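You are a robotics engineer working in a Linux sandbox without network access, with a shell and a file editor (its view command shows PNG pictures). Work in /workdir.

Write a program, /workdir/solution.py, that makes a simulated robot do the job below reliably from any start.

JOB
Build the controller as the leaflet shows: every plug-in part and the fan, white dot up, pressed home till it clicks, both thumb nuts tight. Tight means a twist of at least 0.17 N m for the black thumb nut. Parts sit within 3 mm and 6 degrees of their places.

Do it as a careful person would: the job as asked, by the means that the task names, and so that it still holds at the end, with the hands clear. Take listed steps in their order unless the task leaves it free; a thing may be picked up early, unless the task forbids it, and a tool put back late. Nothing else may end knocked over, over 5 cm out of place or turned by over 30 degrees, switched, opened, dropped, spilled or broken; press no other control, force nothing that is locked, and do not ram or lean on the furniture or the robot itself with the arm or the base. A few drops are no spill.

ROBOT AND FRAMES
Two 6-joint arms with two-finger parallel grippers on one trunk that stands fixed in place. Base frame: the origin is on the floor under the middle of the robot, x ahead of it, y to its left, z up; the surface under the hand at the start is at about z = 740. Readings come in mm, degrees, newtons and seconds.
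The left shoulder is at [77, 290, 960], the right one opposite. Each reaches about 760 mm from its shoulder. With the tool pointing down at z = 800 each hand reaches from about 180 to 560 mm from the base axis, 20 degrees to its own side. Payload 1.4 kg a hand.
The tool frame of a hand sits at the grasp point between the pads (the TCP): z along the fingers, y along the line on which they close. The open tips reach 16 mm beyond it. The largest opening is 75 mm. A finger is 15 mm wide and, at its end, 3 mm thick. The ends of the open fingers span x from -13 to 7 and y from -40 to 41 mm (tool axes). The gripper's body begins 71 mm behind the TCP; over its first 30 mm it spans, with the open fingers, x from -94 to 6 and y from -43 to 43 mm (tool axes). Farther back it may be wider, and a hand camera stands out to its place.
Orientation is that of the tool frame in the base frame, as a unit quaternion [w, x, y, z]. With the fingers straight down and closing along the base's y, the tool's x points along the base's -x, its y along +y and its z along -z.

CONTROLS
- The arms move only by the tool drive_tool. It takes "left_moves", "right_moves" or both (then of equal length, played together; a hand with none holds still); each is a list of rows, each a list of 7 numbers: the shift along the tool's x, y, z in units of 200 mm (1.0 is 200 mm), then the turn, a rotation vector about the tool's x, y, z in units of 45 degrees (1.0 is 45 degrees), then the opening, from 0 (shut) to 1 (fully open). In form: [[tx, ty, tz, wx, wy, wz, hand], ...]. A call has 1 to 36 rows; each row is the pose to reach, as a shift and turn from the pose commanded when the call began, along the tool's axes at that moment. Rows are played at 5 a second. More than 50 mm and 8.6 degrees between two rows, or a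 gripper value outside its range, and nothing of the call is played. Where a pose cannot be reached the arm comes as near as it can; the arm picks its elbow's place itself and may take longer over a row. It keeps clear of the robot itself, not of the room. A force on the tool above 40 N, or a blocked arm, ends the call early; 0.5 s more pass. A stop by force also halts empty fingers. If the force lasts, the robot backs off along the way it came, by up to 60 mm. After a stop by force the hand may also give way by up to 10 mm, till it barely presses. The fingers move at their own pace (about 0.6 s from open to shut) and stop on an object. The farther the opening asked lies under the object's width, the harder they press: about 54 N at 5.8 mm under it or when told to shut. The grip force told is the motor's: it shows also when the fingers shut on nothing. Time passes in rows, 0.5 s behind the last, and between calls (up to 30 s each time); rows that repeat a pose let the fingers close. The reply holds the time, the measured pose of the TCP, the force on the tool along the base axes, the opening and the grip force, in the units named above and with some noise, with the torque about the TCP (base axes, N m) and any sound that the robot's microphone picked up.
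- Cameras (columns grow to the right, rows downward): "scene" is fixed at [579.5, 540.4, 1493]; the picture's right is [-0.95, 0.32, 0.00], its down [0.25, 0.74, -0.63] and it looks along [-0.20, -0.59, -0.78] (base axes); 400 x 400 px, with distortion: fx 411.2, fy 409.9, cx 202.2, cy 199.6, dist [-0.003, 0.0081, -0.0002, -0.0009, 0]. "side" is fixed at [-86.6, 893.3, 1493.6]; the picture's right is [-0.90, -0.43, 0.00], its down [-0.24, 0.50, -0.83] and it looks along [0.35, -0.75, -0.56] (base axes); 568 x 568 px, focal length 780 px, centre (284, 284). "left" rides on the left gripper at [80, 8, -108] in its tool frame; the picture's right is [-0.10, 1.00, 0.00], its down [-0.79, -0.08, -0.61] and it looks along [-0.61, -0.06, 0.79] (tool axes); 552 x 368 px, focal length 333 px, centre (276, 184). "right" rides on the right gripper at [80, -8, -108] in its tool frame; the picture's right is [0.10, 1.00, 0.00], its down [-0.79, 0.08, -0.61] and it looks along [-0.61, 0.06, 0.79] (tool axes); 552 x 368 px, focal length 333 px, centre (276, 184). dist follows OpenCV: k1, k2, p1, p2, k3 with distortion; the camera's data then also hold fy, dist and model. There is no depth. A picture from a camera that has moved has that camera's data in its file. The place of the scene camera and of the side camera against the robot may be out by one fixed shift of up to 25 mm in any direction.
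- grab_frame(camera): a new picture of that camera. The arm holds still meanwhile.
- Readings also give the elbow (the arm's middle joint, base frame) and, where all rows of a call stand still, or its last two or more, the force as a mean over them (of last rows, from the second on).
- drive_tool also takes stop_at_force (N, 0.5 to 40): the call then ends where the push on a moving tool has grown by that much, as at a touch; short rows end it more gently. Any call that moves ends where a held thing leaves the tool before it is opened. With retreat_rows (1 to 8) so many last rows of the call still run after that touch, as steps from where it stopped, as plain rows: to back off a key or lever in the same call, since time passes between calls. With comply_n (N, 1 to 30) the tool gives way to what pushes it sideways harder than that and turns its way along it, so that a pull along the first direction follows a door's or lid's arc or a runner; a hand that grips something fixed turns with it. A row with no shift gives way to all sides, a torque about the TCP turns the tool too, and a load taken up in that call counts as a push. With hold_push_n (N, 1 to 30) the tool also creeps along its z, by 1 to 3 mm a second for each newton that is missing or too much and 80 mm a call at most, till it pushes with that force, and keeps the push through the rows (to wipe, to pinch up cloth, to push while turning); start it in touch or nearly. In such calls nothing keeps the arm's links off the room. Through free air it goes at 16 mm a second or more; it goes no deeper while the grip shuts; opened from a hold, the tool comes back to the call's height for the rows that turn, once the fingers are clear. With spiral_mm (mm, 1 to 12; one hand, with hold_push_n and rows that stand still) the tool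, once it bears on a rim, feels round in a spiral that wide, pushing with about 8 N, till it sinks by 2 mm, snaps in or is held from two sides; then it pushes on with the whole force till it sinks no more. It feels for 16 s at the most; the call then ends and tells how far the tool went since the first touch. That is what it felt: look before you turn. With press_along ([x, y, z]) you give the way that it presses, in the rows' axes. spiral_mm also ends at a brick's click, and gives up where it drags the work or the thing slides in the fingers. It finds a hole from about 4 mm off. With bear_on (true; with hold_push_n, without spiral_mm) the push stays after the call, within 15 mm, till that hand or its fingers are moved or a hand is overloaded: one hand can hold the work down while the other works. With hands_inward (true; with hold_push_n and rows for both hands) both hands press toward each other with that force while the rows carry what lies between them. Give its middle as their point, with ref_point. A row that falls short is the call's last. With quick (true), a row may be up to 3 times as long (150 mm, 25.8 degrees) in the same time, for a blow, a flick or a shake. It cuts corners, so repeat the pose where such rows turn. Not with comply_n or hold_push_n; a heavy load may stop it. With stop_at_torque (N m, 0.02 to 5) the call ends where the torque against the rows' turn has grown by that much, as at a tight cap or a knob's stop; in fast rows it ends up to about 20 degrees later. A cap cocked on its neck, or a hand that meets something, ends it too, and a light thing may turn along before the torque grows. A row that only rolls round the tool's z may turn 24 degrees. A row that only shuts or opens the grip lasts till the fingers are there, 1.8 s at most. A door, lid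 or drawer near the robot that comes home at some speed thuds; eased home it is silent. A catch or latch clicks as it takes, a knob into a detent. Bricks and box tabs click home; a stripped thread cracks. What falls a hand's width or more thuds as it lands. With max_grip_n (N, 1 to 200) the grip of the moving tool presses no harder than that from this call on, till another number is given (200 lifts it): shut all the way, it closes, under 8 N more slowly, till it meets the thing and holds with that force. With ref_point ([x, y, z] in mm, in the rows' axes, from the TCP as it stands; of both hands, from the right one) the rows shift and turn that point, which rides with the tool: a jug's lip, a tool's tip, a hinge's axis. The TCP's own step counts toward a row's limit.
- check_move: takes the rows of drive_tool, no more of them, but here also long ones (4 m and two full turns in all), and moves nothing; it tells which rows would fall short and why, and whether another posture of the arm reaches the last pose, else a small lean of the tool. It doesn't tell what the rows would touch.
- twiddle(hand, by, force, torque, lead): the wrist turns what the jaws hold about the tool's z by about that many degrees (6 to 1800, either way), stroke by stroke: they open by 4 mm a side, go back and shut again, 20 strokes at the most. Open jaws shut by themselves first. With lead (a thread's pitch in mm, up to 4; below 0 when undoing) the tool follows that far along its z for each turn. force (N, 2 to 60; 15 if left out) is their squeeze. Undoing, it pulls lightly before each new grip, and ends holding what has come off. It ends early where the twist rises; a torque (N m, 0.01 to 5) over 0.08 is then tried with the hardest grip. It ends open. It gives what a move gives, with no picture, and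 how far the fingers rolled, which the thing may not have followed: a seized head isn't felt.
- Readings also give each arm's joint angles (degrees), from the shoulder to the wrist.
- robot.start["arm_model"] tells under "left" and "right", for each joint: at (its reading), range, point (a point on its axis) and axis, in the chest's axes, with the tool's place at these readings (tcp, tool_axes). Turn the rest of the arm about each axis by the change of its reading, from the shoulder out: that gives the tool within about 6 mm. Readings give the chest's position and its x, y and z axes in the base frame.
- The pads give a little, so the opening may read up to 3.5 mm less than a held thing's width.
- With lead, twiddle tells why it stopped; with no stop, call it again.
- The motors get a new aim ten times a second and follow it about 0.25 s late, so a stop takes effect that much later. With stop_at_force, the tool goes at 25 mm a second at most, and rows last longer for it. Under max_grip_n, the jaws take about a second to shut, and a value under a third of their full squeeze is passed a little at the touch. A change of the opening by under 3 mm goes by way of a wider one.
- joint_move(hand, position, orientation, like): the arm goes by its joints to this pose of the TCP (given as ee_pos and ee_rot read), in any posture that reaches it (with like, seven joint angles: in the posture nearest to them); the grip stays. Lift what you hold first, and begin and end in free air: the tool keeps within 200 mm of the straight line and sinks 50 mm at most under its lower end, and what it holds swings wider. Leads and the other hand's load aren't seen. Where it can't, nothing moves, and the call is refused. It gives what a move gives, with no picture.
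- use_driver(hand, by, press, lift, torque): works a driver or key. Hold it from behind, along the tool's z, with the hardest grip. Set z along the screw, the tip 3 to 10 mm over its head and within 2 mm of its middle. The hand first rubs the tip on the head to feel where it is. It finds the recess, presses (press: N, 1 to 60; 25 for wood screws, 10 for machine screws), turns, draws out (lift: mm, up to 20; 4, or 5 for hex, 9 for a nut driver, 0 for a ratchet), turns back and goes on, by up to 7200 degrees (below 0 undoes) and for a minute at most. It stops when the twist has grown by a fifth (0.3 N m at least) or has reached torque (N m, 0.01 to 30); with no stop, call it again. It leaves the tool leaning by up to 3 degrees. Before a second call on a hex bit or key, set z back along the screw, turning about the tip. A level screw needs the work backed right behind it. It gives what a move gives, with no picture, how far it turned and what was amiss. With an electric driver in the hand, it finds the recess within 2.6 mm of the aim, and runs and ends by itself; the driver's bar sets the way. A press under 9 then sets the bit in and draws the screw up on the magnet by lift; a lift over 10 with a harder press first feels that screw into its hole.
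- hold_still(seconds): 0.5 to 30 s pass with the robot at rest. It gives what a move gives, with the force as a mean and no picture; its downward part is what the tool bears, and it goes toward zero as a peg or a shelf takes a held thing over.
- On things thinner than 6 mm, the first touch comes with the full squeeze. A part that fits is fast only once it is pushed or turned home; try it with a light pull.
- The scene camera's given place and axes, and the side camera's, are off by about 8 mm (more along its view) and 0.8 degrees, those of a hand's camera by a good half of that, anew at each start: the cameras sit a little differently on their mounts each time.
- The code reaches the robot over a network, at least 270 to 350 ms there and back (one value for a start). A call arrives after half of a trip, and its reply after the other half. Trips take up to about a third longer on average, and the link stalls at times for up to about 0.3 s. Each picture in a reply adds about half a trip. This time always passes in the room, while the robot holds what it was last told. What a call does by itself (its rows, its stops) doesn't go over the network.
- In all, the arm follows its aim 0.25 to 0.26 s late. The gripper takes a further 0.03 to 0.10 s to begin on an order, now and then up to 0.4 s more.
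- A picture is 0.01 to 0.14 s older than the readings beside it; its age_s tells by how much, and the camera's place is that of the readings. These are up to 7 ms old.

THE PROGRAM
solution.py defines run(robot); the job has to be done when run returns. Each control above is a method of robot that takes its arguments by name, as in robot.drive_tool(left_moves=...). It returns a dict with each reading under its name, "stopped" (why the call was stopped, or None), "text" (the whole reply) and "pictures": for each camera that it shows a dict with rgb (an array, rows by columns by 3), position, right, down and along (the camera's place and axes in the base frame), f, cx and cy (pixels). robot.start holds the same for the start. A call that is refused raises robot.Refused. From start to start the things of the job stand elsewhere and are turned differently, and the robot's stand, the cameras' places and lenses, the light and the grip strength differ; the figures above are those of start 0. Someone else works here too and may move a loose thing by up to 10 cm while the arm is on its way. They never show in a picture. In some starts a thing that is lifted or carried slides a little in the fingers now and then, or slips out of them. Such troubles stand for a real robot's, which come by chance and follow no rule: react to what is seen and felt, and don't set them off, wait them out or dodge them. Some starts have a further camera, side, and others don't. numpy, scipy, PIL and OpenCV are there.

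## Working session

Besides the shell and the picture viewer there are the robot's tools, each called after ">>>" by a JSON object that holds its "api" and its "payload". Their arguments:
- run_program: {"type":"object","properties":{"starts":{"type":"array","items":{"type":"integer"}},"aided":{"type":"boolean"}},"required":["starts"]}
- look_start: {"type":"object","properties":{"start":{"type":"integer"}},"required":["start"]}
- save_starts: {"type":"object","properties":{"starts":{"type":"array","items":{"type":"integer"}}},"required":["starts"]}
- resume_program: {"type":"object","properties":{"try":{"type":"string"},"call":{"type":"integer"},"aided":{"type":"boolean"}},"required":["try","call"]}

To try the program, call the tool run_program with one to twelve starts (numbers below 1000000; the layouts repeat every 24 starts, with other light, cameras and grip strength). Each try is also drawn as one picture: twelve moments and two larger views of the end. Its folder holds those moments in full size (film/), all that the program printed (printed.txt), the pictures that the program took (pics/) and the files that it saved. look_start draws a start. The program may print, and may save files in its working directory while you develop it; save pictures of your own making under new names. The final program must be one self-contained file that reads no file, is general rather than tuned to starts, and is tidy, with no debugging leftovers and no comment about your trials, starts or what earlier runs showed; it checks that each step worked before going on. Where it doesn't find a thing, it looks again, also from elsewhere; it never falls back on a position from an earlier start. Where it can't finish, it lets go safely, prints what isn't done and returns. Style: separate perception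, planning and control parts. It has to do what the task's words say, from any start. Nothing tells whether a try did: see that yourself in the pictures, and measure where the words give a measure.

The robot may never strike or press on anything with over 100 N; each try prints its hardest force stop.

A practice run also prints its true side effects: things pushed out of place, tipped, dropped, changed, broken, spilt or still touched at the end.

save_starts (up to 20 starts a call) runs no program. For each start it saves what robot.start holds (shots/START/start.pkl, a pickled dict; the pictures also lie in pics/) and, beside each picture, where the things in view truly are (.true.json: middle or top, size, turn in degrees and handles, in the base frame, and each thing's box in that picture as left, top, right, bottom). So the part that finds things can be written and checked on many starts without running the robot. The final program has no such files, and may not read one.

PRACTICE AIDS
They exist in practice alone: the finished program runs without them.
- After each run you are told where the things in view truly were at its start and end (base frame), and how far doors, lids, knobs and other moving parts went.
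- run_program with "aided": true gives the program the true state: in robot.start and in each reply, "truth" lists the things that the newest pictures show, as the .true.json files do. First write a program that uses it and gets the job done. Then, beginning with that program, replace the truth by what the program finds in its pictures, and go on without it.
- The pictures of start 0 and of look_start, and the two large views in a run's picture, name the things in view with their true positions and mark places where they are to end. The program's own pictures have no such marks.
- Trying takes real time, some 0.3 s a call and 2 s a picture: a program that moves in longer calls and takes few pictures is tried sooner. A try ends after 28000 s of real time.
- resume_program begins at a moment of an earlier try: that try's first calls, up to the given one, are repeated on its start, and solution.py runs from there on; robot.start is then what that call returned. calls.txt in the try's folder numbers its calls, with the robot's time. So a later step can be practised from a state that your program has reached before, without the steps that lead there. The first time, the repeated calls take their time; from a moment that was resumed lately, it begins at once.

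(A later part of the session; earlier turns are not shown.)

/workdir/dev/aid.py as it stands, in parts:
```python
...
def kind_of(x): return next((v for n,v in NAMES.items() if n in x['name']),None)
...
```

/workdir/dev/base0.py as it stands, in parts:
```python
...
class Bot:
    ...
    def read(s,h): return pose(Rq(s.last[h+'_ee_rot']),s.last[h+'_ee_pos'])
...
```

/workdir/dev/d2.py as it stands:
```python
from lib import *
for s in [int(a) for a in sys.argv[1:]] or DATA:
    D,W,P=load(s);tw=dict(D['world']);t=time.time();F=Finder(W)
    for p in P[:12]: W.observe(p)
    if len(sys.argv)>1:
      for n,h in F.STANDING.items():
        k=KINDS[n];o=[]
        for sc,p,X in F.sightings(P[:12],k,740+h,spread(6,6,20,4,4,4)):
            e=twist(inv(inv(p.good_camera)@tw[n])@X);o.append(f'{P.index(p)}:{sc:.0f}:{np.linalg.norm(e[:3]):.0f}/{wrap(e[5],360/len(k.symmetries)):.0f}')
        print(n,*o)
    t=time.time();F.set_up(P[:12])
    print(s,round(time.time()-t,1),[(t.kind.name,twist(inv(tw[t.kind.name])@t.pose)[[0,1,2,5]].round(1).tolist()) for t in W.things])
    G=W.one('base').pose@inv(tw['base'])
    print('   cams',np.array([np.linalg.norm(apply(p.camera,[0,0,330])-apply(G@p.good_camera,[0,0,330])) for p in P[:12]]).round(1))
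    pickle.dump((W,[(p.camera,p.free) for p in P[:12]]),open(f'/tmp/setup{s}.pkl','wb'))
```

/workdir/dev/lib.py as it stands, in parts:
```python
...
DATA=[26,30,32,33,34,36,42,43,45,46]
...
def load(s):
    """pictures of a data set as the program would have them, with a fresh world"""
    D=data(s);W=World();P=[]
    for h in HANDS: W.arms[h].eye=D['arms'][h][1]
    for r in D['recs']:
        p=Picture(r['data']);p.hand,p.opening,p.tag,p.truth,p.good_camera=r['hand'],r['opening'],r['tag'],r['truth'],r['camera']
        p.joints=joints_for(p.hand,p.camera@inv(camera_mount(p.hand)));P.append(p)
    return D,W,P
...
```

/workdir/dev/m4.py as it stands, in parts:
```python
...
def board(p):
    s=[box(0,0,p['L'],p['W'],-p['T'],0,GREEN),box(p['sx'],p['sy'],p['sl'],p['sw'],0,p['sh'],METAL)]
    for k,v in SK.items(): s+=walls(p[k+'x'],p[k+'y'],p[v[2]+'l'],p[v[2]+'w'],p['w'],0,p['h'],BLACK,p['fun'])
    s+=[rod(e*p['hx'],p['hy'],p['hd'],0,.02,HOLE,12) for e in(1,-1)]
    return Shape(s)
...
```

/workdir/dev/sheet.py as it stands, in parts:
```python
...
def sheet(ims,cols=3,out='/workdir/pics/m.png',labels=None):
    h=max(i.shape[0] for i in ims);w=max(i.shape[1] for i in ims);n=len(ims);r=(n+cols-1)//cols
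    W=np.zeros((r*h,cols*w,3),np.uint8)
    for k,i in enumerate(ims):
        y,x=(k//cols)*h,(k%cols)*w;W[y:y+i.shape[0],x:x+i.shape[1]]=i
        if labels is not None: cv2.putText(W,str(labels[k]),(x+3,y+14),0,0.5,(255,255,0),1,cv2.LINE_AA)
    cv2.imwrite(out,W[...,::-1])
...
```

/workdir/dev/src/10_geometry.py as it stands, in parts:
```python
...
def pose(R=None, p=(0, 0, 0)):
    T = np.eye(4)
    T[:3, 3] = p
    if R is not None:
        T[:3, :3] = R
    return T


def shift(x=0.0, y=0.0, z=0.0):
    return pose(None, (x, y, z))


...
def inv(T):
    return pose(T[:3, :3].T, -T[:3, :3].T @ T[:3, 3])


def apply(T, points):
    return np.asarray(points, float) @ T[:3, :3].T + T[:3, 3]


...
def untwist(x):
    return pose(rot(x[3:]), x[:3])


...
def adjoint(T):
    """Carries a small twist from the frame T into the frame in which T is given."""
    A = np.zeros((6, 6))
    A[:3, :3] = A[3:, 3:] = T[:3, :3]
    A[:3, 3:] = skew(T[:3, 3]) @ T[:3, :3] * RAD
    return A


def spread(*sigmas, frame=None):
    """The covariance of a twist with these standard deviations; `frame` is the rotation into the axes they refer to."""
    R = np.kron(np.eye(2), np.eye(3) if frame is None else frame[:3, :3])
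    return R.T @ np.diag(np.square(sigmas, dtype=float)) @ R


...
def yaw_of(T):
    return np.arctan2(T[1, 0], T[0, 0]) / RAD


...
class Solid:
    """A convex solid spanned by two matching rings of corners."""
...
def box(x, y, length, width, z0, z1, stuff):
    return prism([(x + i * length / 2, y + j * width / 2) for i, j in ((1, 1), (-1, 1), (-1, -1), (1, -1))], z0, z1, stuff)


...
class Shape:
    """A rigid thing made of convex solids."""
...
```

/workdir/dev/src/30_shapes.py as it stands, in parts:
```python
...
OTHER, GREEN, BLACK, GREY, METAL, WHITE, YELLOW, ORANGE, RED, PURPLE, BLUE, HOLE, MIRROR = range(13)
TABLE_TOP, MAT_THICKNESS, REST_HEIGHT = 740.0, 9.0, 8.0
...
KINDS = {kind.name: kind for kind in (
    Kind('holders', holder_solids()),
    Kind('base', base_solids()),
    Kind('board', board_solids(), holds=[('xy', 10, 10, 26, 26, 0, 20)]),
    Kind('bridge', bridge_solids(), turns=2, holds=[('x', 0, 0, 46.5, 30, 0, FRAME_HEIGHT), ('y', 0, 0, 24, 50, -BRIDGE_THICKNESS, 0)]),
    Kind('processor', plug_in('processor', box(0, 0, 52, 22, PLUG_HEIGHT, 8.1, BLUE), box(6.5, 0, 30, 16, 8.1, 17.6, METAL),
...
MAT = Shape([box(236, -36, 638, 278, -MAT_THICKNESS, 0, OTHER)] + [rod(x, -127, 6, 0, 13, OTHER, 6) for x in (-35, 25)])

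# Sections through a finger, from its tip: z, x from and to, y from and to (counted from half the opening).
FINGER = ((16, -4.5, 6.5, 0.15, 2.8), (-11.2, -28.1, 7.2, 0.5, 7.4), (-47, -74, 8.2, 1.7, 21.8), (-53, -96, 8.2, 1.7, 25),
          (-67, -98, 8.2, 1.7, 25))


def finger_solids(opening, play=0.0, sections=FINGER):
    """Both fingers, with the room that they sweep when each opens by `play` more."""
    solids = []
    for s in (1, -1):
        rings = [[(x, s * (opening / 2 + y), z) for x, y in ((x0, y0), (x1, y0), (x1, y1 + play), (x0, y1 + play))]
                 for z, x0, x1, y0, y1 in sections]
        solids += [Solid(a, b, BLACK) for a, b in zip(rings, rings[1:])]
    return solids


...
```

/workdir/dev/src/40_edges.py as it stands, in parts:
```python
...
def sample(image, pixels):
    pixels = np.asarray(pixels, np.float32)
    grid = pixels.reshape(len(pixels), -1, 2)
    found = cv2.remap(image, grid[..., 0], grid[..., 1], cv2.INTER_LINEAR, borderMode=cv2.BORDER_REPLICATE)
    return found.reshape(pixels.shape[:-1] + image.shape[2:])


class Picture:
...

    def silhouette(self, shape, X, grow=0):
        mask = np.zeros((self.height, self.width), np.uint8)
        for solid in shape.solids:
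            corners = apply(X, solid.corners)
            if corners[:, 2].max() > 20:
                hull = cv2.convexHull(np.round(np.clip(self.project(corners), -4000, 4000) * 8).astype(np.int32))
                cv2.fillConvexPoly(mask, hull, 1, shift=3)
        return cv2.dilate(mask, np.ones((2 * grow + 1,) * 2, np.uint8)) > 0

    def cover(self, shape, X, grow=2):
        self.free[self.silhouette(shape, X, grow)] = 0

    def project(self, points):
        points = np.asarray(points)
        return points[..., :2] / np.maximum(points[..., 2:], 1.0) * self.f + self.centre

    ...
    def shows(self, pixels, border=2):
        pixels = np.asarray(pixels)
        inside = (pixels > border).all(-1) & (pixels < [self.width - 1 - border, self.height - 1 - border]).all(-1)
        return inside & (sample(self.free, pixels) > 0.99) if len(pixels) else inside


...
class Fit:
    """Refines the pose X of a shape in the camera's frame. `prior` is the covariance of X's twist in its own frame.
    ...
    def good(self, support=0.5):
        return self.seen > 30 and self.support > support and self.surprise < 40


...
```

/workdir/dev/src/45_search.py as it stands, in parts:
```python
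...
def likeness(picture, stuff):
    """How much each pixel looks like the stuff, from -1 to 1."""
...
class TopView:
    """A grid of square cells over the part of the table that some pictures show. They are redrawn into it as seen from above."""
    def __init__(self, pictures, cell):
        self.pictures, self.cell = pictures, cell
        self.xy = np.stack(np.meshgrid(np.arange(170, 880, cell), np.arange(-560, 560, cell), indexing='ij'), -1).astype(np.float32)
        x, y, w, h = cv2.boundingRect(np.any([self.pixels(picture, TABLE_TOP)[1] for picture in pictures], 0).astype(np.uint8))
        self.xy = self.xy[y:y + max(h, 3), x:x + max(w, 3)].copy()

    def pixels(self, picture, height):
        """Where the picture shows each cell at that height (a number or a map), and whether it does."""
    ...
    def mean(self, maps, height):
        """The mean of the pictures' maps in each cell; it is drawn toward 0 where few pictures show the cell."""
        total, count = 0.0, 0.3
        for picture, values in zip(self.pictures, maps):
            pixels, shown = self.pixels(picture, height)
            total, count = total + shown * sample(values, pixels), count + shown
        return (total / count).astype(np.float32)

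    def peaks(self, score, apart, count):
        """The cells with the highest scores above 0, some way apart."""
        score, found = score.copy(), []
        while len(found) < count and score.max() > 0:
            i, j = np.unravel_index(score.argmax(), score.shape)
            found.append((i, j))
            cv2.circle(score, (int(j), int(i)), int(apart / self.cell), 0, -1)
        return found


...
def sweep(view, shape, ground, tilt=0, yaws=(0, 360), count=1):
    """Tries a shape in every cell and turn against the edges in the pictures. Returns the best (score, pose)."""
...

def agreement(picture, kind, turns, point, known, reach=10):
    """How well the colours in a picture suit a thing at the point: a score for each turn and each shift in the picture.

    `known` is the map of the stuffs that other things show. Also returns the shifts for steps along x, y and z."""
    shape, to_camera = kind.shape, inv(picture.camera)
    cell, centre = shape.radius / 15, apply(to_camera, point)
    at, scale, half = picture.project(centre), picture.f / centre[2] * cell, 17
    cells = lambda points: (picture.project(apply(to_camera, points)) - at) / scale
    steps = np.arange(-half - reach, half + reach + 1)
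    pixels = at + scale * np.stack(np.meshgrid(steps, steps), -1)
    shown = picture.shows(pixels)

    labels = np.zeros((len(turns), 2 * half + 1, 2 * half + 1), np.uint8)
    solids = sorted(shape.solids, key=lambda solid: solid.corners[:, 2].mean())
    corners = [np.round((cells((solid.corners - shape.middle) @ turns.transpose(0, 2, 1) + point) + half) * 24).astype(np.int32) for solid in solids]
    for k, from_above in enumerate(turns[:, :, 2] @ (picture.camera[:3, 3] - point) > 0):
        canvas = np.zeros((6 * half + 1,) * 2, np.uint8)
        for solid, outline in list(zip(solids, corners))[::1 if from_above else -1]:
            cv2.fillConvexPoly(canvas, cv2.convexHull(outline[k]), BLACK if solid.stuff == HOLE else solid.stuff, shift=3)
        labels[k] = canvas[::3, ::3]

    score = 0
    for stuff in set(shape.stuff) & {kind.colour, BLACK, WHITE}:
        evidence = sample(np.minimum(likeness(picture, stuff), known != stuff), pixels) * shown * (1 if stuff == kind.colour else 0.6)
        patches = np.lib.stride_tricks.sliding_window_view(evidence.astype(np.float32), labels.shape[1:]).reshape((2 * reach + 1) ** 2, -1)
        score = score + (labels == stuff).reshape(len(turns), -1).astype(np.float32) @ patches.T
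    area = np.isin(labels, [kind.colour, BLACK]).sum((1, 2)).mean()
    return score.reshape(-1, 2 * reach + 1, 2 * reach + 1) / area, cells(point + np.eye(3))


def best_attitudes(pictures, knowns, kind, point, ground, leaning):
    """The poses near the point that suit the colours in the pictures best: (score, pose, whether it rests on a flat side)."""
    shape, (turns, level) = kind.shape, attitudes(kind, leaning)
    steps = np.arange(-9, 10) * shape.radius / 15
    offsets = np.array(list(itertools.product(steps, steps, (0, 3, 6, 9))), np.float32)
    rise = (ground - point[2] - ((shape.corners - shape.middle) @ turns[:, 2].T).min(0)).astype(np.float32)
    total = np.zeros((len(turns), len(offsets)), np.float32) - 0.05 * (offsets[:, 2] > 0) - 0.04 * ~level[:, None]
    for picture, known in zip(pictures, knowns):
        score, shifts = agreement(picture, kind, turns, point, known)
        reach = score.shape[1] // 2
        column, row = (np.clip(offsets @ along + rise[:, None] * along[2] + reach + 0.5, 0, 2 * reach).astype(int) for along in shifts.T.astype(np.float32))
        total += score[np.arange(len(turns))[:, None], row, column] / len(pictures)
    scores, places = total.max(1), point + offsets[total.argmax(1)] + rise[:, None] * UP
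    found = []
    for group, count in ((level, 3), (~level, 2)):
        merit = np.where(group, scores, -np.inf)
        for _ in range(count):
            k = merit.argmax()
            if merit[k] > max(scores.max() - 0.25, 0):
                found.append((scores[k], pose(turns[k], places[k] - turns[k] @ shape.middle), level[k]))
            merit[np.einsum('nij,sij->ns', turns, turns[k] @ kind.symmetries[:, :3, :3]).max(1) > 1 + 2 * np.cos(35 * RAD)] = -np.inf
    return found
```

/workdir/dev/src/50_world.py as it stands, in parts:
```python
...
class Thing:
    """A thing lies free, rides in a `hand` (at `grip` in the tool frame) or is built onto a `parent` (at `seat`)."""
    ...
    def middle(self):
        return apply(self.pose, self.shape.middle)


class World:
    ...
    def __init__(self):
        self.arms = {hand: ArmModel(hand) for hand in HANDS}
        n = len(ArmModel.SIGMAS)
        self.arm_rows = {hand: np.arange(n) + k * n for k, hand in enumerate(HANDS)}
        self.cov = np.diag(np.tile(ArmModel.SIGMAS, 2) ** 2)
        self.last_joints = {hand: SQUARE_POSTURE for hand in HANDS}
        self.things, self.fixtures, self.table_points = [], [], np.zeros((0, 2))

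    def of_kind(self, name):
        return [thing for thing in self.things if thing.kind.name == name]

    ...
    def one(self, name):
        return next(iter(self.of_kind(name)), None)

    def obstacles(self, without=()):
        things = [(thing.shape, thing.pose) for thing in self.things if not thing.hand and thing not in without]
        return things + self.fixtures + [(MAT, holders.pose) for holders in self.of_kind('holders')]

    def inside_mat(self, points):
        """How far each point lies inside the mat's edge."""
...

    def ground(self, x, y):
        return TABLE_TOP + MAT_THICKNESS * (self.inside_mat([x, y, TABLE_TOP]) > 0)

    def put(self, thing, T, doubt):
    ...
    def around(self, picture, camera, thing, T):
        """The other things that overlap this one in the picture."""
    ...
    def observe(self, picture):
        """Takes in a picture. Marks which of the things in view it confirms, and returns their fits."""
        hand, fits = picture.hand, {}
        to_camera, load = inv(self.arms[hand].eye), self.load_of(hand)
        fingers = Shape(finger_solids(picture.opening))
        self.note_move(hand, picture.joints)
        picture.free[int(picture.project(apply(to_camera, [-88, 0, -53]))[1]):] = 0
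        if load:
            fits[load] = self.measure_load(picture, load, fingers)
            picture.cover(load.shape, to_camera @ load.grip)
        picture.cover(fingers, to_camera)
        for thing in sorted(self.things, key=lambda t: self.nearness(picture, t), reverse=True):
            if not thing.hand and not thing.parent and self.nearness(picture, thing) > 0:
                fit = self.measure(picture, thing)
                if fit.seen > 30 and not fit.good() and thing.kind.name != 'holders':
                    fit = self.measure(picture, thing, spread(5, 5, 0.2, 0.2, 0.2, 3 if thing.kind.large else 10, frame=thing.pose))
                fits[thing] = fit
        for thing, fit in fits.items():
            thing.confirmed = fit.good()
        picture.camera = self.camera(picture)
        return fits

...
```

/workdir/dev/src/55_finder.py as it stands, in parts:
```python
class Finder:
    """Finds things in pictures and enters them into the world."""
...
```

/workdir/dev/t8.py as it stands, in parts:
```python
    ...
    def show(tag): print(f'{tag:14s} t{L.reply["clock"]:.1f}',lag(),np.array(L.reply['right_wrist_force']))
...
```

```bash
cd /workdir/dev; python3 - <<'E'
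p='/workdir/dev/src/30_shapes.py';s=open(p).read()
s=s.replace('''# Sections through a finger''','''# The leaflet's card and the room that it takes with its stand; x points away from its printed face.
CARD, STAND = (Shape([Solid(*[[(x, y, z) for x, z in ((0, 0), (139.4, 262.2), (back, bottom))] for y in (-210, 210)], WHITE)])
               for back, bottom in ((139, 259), (190, 0)))
# The slab that carries both arms, in the base frame.
TRUNK = Shape([box(40, 0, 200, 880, 840, 893, BLACK)])

# Sections through a finger''')
open(p,'w').write(s)
p='/workdir/dev/src/50_world.py';s=open(p).read()
s=s.replace("self.things, self.fixtures, self.table_points = [], [], np.zeros((0, 2))","self.things, self.fixtures, self.table_points = [], [(TRUNK, np.eye(4))], np.zeros((0, 2))")
s=s.replace('''    def ground(self, x, y):
        return TABLE_TOP + MAT_THICKNESS * (self.inside_mat([x, y, TABLE_TOP]) > 0)
''','''    def ground(self, xy):
        """The height of the surface at each place: of the table, the mat, the base or the board."""
        height = np.full(np.shape(xy)[:-1], TABLE_TOP, np.float32)
        plates = [(thing.shape, thing.pose) for thing in self.of_kind('base') + self.of_kind('board') if not thing.hand]
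        for shape, T in [(MAT, self.one('holders').pose)] + plates:
            local, corners = (xy - T[:2, 3]) @ T[:2, :2], shape.solids[0].corners[:, :2]
            height = np.maximum(height, np.float32(T[2, 3]) * ((local > corners.min(0)) & (local < corners.max(0))).all(-1))
        return height
''')
open(p,'w').write(s)
p='/workdir/dev/src/55_finder.py';s=open(p).read().rstrip()+'\n'
s+='''
    def find_fixtures(self, pictures):
        """Enters the leaflet, the green cloth and the blue binder as obstacles."""
        view = TopView(pictures, 4)
        self.world.fixtures += [(STAND, T) for _, T in sweep(view, CARD, TABLE_TOP, yaws=(-40, 40))]
        for stuff, height, taper in ((GREEN, 40, 0.6), (BLUE, 330, 1.0)):
            patches = (view.mean([self.unexplained(picture, stuff) for picture in pictures], TABLE_TOP) > 0.4) & self.open_cells(view)
            patches = cv2.morphologyEx(patches.astype(np.uint8), cv2.MORPH_OPEN, np.ones((5, 5)))
            for contour in cv2.findContours(patches, cv2.RETR_EXTERNAL, cv2.CHAIN_APPROX_SIMPLE)[0]:
                if cv2.contourArea(contour) * view.cell ** 2 > 1500:
                    columns, rows = cv2.approxPolyDP(cv2.convexHull(contour), 1, True)[:, 0].T
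                    foot = view.xy[rows, columns]
                    top = foot.mean(0) + taper * (foot - foot.mean(0))
                    solid = Solid([(*p, TABLE_TOP) for p in foot], [(*p, TABLE_TOP + height) for p in top], stuff)
                    self.world.fixtures.append((Shape([solid]), np.eye(4)))

    def open_cells(self, view):
        """The cells that no tall fixture stands on."""
        points = np.dstack([view.xy, np.full(view.xy.shape[:2], TABLE_TOP + 1)])
        return np.all([shape.distance(apply(inv(T), points)) > 0 for shape, T in self.world.fixtures if shape.high[2] - shape.low[2] > 45], 0)

    def unexplained(self, picture, stuff):
        """The picture's likeness to a stuff, but nowhere above 0 where a known thing accounts for it."""
        alike = (BLACK, HOLE, GREY, METAL, MIRROR) if stuff == BLACK else (stuff,)
        solids = [(apply(thing.pose, solid.corners), solid.stuff) for thing in self.world.things if not thing.hand for solid in thing.shape.solids]
        known = np.zeros(picture.free.shape, np.uint8)
        for corners, own in sorted(solids, key=lambda solid: solid[0][:, 2].max()):
            picture.fill(known, apply(inv(picture.camera), corners), int(own in alike))
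        return np.minimum(likeness(picture, stuff), 1 - cv2.dilate(known, np.ones((7, 7))))

    def polish(self, pictures, kind, T, level):
        """Fits a pose to the edges in several pictures. Returns it with the mean share of its outline that lies on edges."""
        upright = level and abs(T[2, 2]) > 0.99
        doubt = spread(2.5, 2.5, 2, *[1 if upright else 8] * 2, 0.01 if kind.round and upright else 8, frame=T)
        centred = adjoint(shift(*kind.shape.middle))
        doubt, sway, supports = centred @ doubt @ centred.T, spread(0.8, 0.8, 0.8, 0.3, 0.3, 0.3), []
        for picture in pictures + pictures[:1]:
            others = self.world.around(picture, picture.camera, Thing(kind, T), T)
            fit = Fit(picture, kind.shape, inv(picture.camera) @ T, doubt + sway, others)
            supports.append((fit.support - 0.01 * fit.surprise, fit.seen + 1))
            if fit.good(0.35):
                gain = doubt @ np.linalg.inv(doubt + sway)
                T = T @ untwist(gain @ fit.twist)
                doubt = doubt - gain @ (doubt + sway - np.linalg.inv(np.linalg.inv(doubt + sway) + fit.information)) @ gain.T
        supports, weights = zip(*supports[1:])
        return T, np.average(supports, weights=weights)

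    def identify(self, pictures, kind, point, leaning):
        """The pose of a thing near the point, and how sure it is."""
        def distance(picture):
            ring = apply(inv(picture.camera), point + 0.6 * kind.shape.radius * np.vstack([np.eye(3), -np.eye(3)]))
            return ring[0, 2] / np.mean(picture.shows(picture.project(ring))) ** 2 if ring[0, 2] > 60 and picture.shows(picture.project(ring)).sum() > 2 else np.inf
        pictures = sorted([picture for picture in pictures if np.isfinite(distance(picture))], key=distance)[:3]
        evidence = [{stuff: self.unexplained(picture, stuff) for stuff in set(kind.shape.stuff) & {kind.colour, BLACK, WHITE}} for picture in pictures]
        found = []
        for score, T, level in best_attitudes(pictures, evidence, kind, point, self.world.ground(point[:2]), leaning) if pictures else ():
            T, support = self.polish(pictures, kind, T, level)
            found.append((score + support, T, score, support, level))
        return sorted(found, key=lambda entry: -entry[0])

    def spots(self, view, kind, count):
        """Places at which the pictures show the colour of a kind of thing."""
        ground = self.world.ground(view.xy)
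        height = ground + kind.shape.middle[2]
        colour = view.mean([np.maximum(self.unexplained(picture, kind.colour), 0) for picture in view.pictures], height)
        size = kind.shape.radius / view.cell
        score = (cv2.GaussianBlur(colour, (0, 0), 0.35 * size) - cv2.GaussianBlur(colour, (0, 0), size) - 0.03) * self.open_cells(view)
        return [(score[cell], np.r_[view.xy[cell], height[cell]]) for cell in view.peaks(score, kind.shape.radius, count)]


'''
open(p,'w').write(s)
p='/workdir/dev/src/40_edges.py';s=open(p).read()
a=s.index("    def silhouette(");b=s.index("    def cover(")
s=s[:a]+'''    def fill(self, mask, corners, value):
        """Paints a convex solid whose corners are given in the camera's frame."""
        if corners[:, 2].max() > 20:
            hull = cv2.convexHull(np.round(np.clip(self.project(corners), -4000, 4000) * 8).astype(np.int32))
            cv2.fillConvexPoly(mask, hull, value, shift=3)

    def silhouette(self, shape, X, grow=0):
        mask = np.zeros((self.height, self.width), np.uint8)
        for solid in shape.solids:
            self.fill(mask, apply(X, solid.corners), 1)
        return cv2.dilate(mask, np.ones((2 * grow + 1,) * 2, np.uint8)) > 0

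'''+s[b:]
open(p,'w').write(s)
p='/workdir/dev/src/45_search.py';s=open(p).read()
s=s.replace("def agreement(picture, kind, turns, point, known, reach=10):","def agreement(picture, evidence, kind, turns, point, reach=10):")
s=s.replace("`known` is the map of the stuffs that other things show.","`evidence` holds the picture's likeness to each stuff.")
s=s.replace('''    for stuff in set(shape.stuff) & {kind.colour, BLACK, WHITE}:
        evidence = sample(np.minimum(likeness(picture, stuff), known != stuff), pixels) * shown * (1 if stuff == kind.colour else 0.6)
        patches = np.lib.stride_tricks.sliding_window_view(evidence.astype''','''    for stuff, values in evidence.items():
        window = sample(values, pixels) * shown * (1 if stuff == kind.colour else 0.6)
        patches = np.lib.stride_tricks.sliding_window_view(window.astype''')
s=s.replace("def best_attitudes(pictures, knowns,","def best_attitudes(pictures, evidences,").replace("for picture, known in zip(pictures, knowns):\n        score, shifts = agreement(picture, kind, turns, point, known)","for picture, evidence in zip(pictures, evidences):\n        score, shifts = agreement(picture, evidence, kind, turns, point)")
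open(p,'w').write(s)
E
cat >> lib.py <<'E'
def setup(s):
    D,W,P=load(s);W,cf=pickle.load(open(f'/tmp/setup{s}.pkl','rb'))
    for t in W.things: t.kind=KINDS[t.kind.name];t.shape=t.kind.shape
    W.fixtures=[(TRUNK,np.eye(4))]
    for p,(c,f) in zip(P,cf): p.camera,p.free=c,f
    tw=dict(D['world']);G=W.one('base').pose@inv(tw['base'])
    return D,W,P,G
def mosaic(P,cell=2,z=745):
    V=TopView(P,cell);tot=0;n=1e-6
    for p in P:
        px,sh=V.pixels(p,z);tot=tot+sample(p.rgb,px)*sh[...,None];n=n+sh[...,None]
    return V,np.ascontiguousarray((tot/n).astype(np.uint8))
E
cat > d4.py <<'E'
from lib import *
ims=[]
for s in DATA:
    D,W,P,G=setup(s);F=Finder(W);t=time.time();F.find_fixtures(P[:12]);print(s,round(time.time()-t,1),W.fixtures[1][1][:3,3],yaw_of(W.fixtures[1][1]),len(W.fixtures))
    V,im=mosaic(P[:12]);px=lambda q:np.round((q[...,:2]-V.xy[0,0])[...,::-1]/V.cell).astype(np.int32)
    for sh,T in W.fixtures[1:]: cv2.polylines(im,[cv2.convexHull(px(apply(T,sh.corners)))],True,(255,0,0))
    V2=TopView(P[:12],2.5)
    for k in KINDS.values():
        if k.colour is not None and k.name!='spacer':
            sp=F.spots(V2,k,k.count+2);tr=[apply(G,x['centre']) for x in D['start']['truth'] if kind_of(x)==k.name]
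            print('   ',k.name,' '.join(f"{sc:.2f}:{min(np.linalg.norm((q-t)[:2]) for t in tr):.0f}" for sc,q in sp),end=' |')
            for sc,q in sp: cv2.putText(im,k.name[:2],tuple(px(q)),0,.35,(255,255,0))
    print(round(time.time()-t,1));ims.append(im)
sheet(ims,3,labels=DATA)
E
cd ..; rm -f pics/m.png; python3 dev/d4.py
```

```text
26 1.2 [ 232.32 -166.17  740.  ] -1.5038874149322508 4
    processor 0.30:314 0.28:340 0.17:377 |    driver 0.53:1 0.53:1 0.33:2 0.20:16 0.16:16 |    fuse 0.01:445 |    relay 0.46:1 0.19:16 0.03:15 |    terminal 0.46:5 0.16:10 0.05:17 0.04:267 |    nut 0.55:0 0.53:0 0.40:99 0.34:87 |    fan 0.42:13 0.42:86 0.36:216 |4.0
30 1.7 [ 276.3  -360.12  740.  ] 0.10011722892522812 4
    processor 0.33:550 0.24:565 0.10:600 |    driver 0.53:1 0.51:1 0.49:0 0.30:15 0.10:16 |    fuse 0.32:1 0.16:14 0.07:12 |    relay 0.53:2 0.20:17 0.08:442 |    terminal 0.49:1 0.48:2 0.22:15 0.19:11 |    nut 0.54:2 0.40:183 0.38:741 0.32:195 |    fan 0.42:305 0.41:10 0.31:654 |4.2
32 1.0 [ 268.32 -378.17  740.  ] -1.5038874149322508 4
    processor 0.35:358 0.30:379 0.21:428 |    driver 0.53:1 0.44:3 0.43:4 0.10:16 0.09:14 |    fuse 0.50:3 0.09:16 0.03:565 |    relay 0.51:2 0.07:17 0.06:576 |    terminal 0.46:2 0.45:0 0.08:13 0.08:450 |    nut 0.51:1 0.51:2 0.39:71 0.36:52 |    fan 0.42:12 0.40:190 0.35:59 |3.2
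33 0.9 [ 216.32 -358.17  740.  ] -1.5038874149322508 4
    processor 0.36:316 0.31:345 0.17:10 |    driver 0.55:0 0.54:2 0.53:2 0.27:14 0.10:14 |    fuse 0.34:5 0.09:9 0.02:17 |    relay 0.50:3 0.28:18 0.22:12 |    terminal 0.39:3 0.37:2 0.07:14 0.04:464 |    nut 0.56:2 0.49:1 0.37:159 0.34:149 |    fan 0.40:142 0.38:372 0.38:144 |3.7
34 1.6 [220.32 -42.17 740.  ] -1.5038874149322508 4
    processor 0.30:556 0.29:541 0.13:604 |    driver 0.00:491 |    fuse 0.39:2 0.08:13 0.02:13 |    relay 0.05:555 |    terminal 0.51:5 0.46:2 0.13:15 0.10:8 |    nut 0.55:1 0.54:2 0.40:103 0.35:102 |    fan 0.40:11 0.39:469 0.39:88 |4.7
36 1.4 [ 224.32 -382.17  740.  ] -1.5038874149322508 4
    processor 0.31:508 0.29:520 0.16:556 |    driver 0.53:0 0.52:2 0.48:2 0.10:15 0.04:15 |    fuse 0.49:4 0.13:9 0.06:18 |    relay 0.48:3 0.23:18 0.08:13 |    terminal 0.46:1 0.36:2 0.19:13 0.07:12 |    nut 0.50:3 0.40:49 0.32:83 0.31:53 |    fan 0.38:13 0.35:448 0.31:62 |4.0
42 1.8 [ 612.3  -108.12  740.  ] 0.10011722892522812 4
    processor 0.34:263 0.31:291 0.21:402 |    driver 0.53:1 0.52:2 0.49:3 0.09:14 0.09:15 |    fuse 0.22:2 0.09:648 0.04:660 |    relay 0.49:2 0.35:18 0.09:13 |    terminal 0.52:5 0.50:2 0.20:15 0.17:11 |    nut 0.51:2 0.40:142 0.39:159 0.38:463 |    fan 0.45:12 0.33:155 0.30:427 |4.2
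43 0.9 [264.32 -78.17 740.  ] -1.5038874149322508 5
    processor 0.25:299 0.17:323 0.16:280 |    driver 0.55:1 0.10:14 0.03:16 0.01:15 |    fuse 0.28:6 0.03:540 0.01:16 |    relay 0.08:591 0.04:582 |    terminal 0.49:7 0.42:1 0.26:20 0.21:6 |    nut 0.55:1 0.40:183 0.36:166 0.33:179 |    fan 0.42:170 0.41:12 0.31:279 |2.8
45 1.0 [ 680.96 -142.4   740.  ] -7.919906139373778 4
    processor 0.32:286 0.30:314 0.27:402 |    driver 0.54:1 0.51:1 0.33:3 0.14:17 0.13:15 |    fuse 0.41:1 0.06:12 0.01:14 |    relay 0.51:1 0.07:16 0.02:15 |    terminal 0.51:4 0.43:3 0.22:11 0.16:10 |    nut 0.55:0 0.52:2 0.39:114 0.35:117 |    fan 0.44:14 0.38:129 0.37:260 |3.3
46 1.1 [ 688.32 -134.17  740.  ] -1.5038874149322508 4
    processor 0.29:437 0.26:497 0.16:523 |    driver 0.54:1 0.52:1 0.52:2 0.10:14 0.05:15 |    fuse 0.34:1 0.18:13 0.03:15 |    relay 0.53:2 0.07:16 0.06:15 |    terminal 0.47:1 0.46:1 0.10:12 0.09:14 |    nut 0.52:1 0.50:1 0.38:167 0.37:266 |    fan 0.42:194 0.40:10 0.36:154 |3.3
```

View /workdir/pics/m.png

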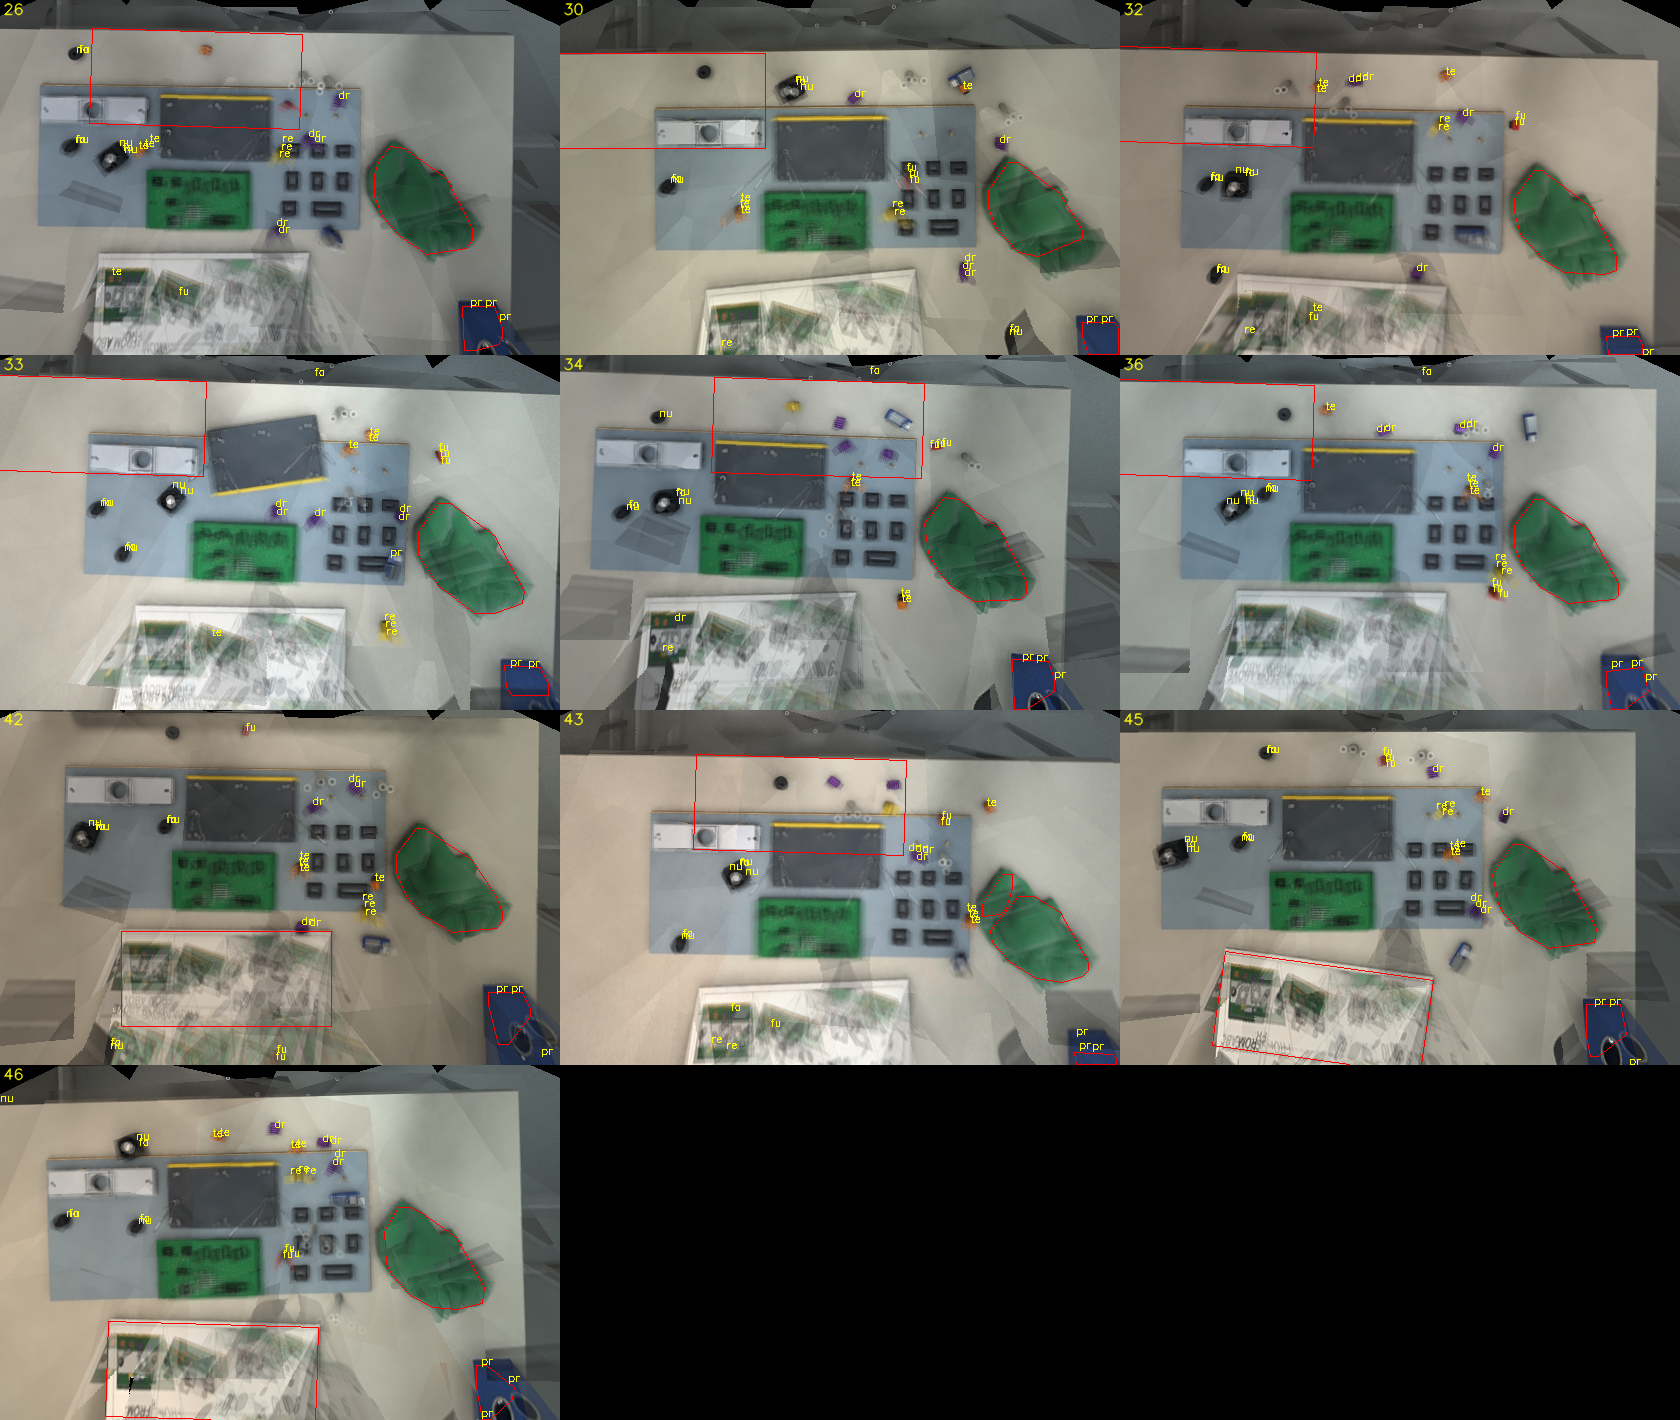

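```bash
cd /workdir/dev; python3 - <<'E'
p='/workdir/dev/src/45_search.py';s=open(p).read()
s=s.replace('''        self.xy = self.xy[y:y + max(h, 3), x:x + max(w, 3)].copy()
''','''        self.xy = self.xy[y:y + max(h, 3), x:x + max(w, 3)].copy()
        self.allowed = np.ones(self.xy.shape[:2], bool)
''')
s=s.replace('''        """The cells with the highest scores above 0, some way apart."""
        score, found = score.copy(), []
''','''        """The allowed cells with the highest peaks of the score above 0, some way apart."""
        score, found = score * (self.allowed & (score >= cv2.dilate(score, np.ones((3, 3))))), []
''')
open(p,'w').write(s)
p='/workdir/dev/src/55_finder.py';s=open(p).read()
s=s.replace('''        view = TopView(pictures, 4)
        self.world.fixtures += [(STAND, T) for _, T in sweep(view, CARD, TABLE_TOP, yaws=(-40, 40))]
''','''        view = TopView(pictures, 3)
        view.allowed = view.xy[..., 0] > self.world.one('holders').middle[0] + 100
        self.world.fixtures += [(STAND, T) for _, T in sweep(view, CARD, TABLE_TOP, yaws=(-30, 30))]
''')
s=s.replace('''            patches = cv2.morphologyEx(patches.astype(np.uint8), cv2.MORPH_OPEN, np.ones((5, 5)))
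''','''            patches = cv2.morphologyEx(patches.astype(np.uint8), cv2.MORPH_OPEN, np.ones((7, 7)))
            patches = cv2.dilate(patches, np.ones((7, 7))) if stuff == BLUE else patches
''')
s=s.replace("if cv2.contourArea(contour) * view.cell ** 2 > 1500:","if cv2.contourArea(contour) * view.cell ** 2 > 2600:")
s=s.replace('''        size = kind.shape.radius / view.cell
        score = (cv2.GaussianBlur(colour, (0, 0), 0.35 * size) - cv2.GaussianBlur(colour, (0, 0), size) - 0.03) * self.open_cells(view)
''','''        size = kind.shape.radius / view.cell
        disc = cv2.getStructuringElement(cv2.MORPH_ELLIPSE, (2 * round(0.7 * size) + 1,) * 2).astype(np.float32)
        score = cv2.GaussianBlur(cv2.filter2D(colour, -1, disc / disc.sum()), (0, 0), 0.2 * size) - 1.3 * cv2.GaussianBlur(colour, (0, 0), 1.3 * size) - 0.03
''')
open(p,'w').write(s)
p='/workdir/dev/src/50_world.py';s=open(p).read()
s=s.replace("        picture.free[int(picture.project(apply(to_camera, [-88, 0, -53]))[1]):] = 0\n","        picture.cover(GRIPPER_FRONT, to_camera)\n")
open(p,'w').write(s)
p='/workdir/dev/src/30_shapes.py';s=open(p).read()
s=s.replace('''def finger_solids(''','''GRIPPER_FRONT = Shape([box(-60, 0, 80, 220, -90, -53, BLACK)])


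def finger_solids(''').replace("(-67, -98, 8.2, 1.7, 25))\n\n\nGRIPPER","(-67, -98, 8.2, 1.7, 25))\nGRIPPER")
open(p,'w').write(s)
E
sed -i 's/V2=TopView(P\[:12\],2.5)/V2=TopView(P[:12],2.5);V2.allowed=F.open_cells(V2)/' d4.py
cat > d0.py <<'E'
from lib import *
ims=[]
for s in (42,26,34):
    D,W,P=load(s)
    for i in (1,8,10):
        p=P[i];W.observe(p);im=(255*(p.rgb/255)**.6).astype(np.uint8);im[(p.free<1)&(cv2.dilate(p.free,np.ones((3,3)))>0)]=(255,0,0);ims.append(im)
sheet(ims,3)
E
cd ..; rm -f pics/m.png; python3 dev/d0.py
```

```text
(no output)
```

View /workdir/pics/m.png

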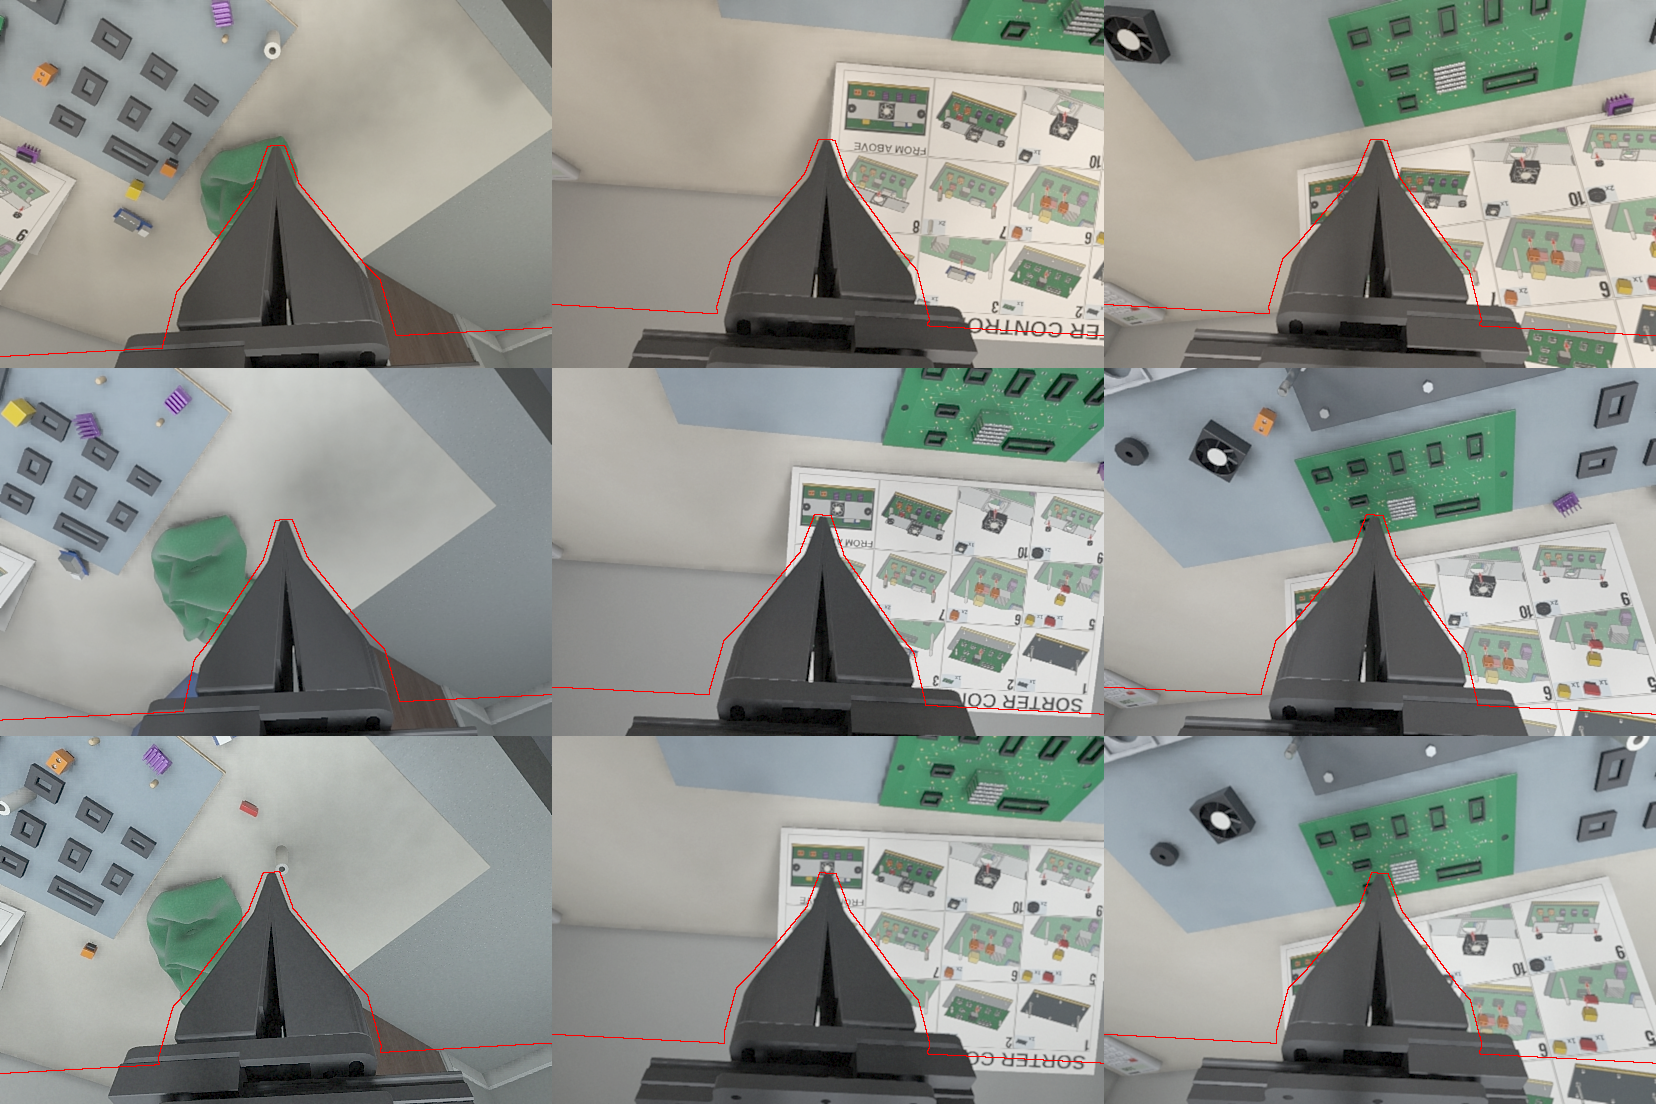

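```bash
cd /workdir/dev; sed -i 's/GRIPPER_FRONT = Shape(\[box(-60, 0, 80, 220, -90, -53, BLACK)\])/GRIPPER_FRONT = Shape([box(-60, 0, 80, 300, -90, -41, BLACK)])/' src/30_shapes.py; cd ..; python3 dev/d2.py | grep -v cams | cut -c1-60; rm -f pics/m.png; python3 dev/d4.py
```

```text
26 12.0 [('holders', [6.2, 10.0, 0.0, -0.6]), ('board', [6.5
30 17.6 [('holders', [-5.1, -3.9, 0.0, 0.5]), ('board', [-5.
32 10.4 [('holders', [12.6, 7.6, 0.0, -1.2]), ('board', [13.
33 12.0 [('holders', [14.4, 10.1, 0.0, -2.1]), ('board', [15
34 12.7 [('holders', [18.9, -0.8, 0.0, -1.9]), ('board', [19
36 10.6 [('holders', [11.1, 6.7, 0.0, -0.7]), ('board', [11.
42 9.6 [('holders', [6.9, 4.1, 0.0, -0.8]), ('board', [7.6, 
43 10.0 [('holders', [6.3, -4.4, 0.0, -0.7]), ('board', [6.8
45 14.1 [('holders', [0.1, -10.7, -0.0, 0.1]), ('board', [0.
46 13.8 [('holders', [-14.0, 6.2, 0.0, 1.7]), ('board', [-15
26 2.8 [ 682.3  -152.09  740.  ] 0.07508791983127594 4
    processor 0.12:10 |    driver 0.43:2 0.39:1 0.39:1 |    fuse 0.28:4 |    relay 0.34:3 |    terminal 0.38:1 0.32:0 |    nut 0.52:1 0.48:0 0.34:99 0.27:459 |    fan 0.35:4 0.28:454 0.27:86 |5.6
30 2.5 [733.69 -60.39 740.  ] 6.090105533599853 4
    processor 0.04:11 |    driver 0.36:1 0.35:1 0.32:3 |    fuse 0.23:1 |    relay 0.43:4 |    terminal 0.40:5 0.40:4 |    nut 0.50:1 0.50:2 0.36:180 0.17:697 |    fan 0.42:3 0.29:305 0.25:176 |5.6
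32 1.6 [ 736.43 -117.7   740.  ] -3.5339226722717285 4
    processor 0.08:9 |    driver 0.40:2 0.37:2 0.27:4 |    fuse 0.37:4 |    relay 0.37:2 |    terminal 0.39:1 0.38:2 |    nut 0.47:2 0.42:2 0.34:67 0.24:70 |    fan 0.38:2 0.29:190 0.19:58 |4.4
33 2.6 [679.31 -78.63 740.  ] -1.127915620803833 4
    processor 0.12:7 |    driver 0.42:0 0.42:2 0.40:2 |    fuse 0.22:4 |    relay 0.39:5 |    terminal 0.31:3 0.29:2 |    nut 0.50:1 0.46:2 0.34:153 0.32:494 |    fan 0.38:2 0.31:371 0.28:143 |6.0
34 2.5 [ 655.32 -177.55  740.  ] 1.2780914306640625 4
    processor 0.04:13 0.01:657 |    driver 0.41:1 0.37:2 0.35:2 |    fuse 0.27:2 |    relay 0.29:3 |    terminal 0.40:4 0.39:2 |    nut 0.50:2 0.42:2 0.33:100 0.33:434 |    fan 0.38:2 0.31:468 0.26:165 |6.2
36 2.4 [ 649.31 -117.63  740.  ] -1.127915620803833 4
    processor 0.01:25 0.00:18 |    driver 0.38:0 0.37:2 0.31:2 |    fuse 0.40:4 |    relay 0.38:6 |    terminal 0.38:1 0.29:2 |    nut 0.46:1 0.31:49 0.31:1 0.25:286 |    fan 0.35:1 0.28:448 0.20:201 |6.2
42 2.4 [ 613.3  -107.09  740.  ] 0.07508791983127594 4
    processor 0.06:412 0.04:14 |    driver 0.39:1 0.37:2 0.34:3 |    fuse 0.15:2 0.08:651 |    relay 0.36:7 |    terminal 0.44:5 0.43:2 0.05:403 0.05:395 |    nut 0.44:2 0.34:144 0.26:205 0.25:1 |    fan 0.41:2 0.22:158 0.16:437 |6.0
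43 1.9 [724.37 -74.02 740.  ] 2.4810948371887207 4
    processor  |    driver 0.42:1 0.36:1 0.35:1 |    fuse 0.17:6 |    relay 0.39:4 |    terminal 0.42:9 0.34:3 |    nut 0.50:1 0.47:1 0.36:183 0.19:156 |    fan 0.42:2 0.30:170 0.23:199 |3.9
45 1.3 [ 679.84 -143.33  740.  ] -7.14293336868286 4
    processor 0.17:402 0.03:17 |    driver 0.42:1 0.34:1 0.21:3 |    fuse 0.28:1 |    relay 0.36:0 |    terminal 0.50:3 0.36:3 |    nut 0.49:1 0.43:1 0.32:114 0.22:82 |    fan 0.39:8 0.24:260 0.23:131 |4.2
46 2.7 [ 688.31 -129.63  740.  ] -1.127915620803833 4
    processor 0.08:9 0.03:573 |    driver 0.37:2 0.36:1 0.36:1 |    fuse 0.25:3 |    relay 0.41:3 |    terminal 0.41:1 0.41:1 |    nut 0.49:2 0.43:1 0.32:165 0.31:147 |    fan 0.40:4 0.31:267 0.30:194 |6.5
```

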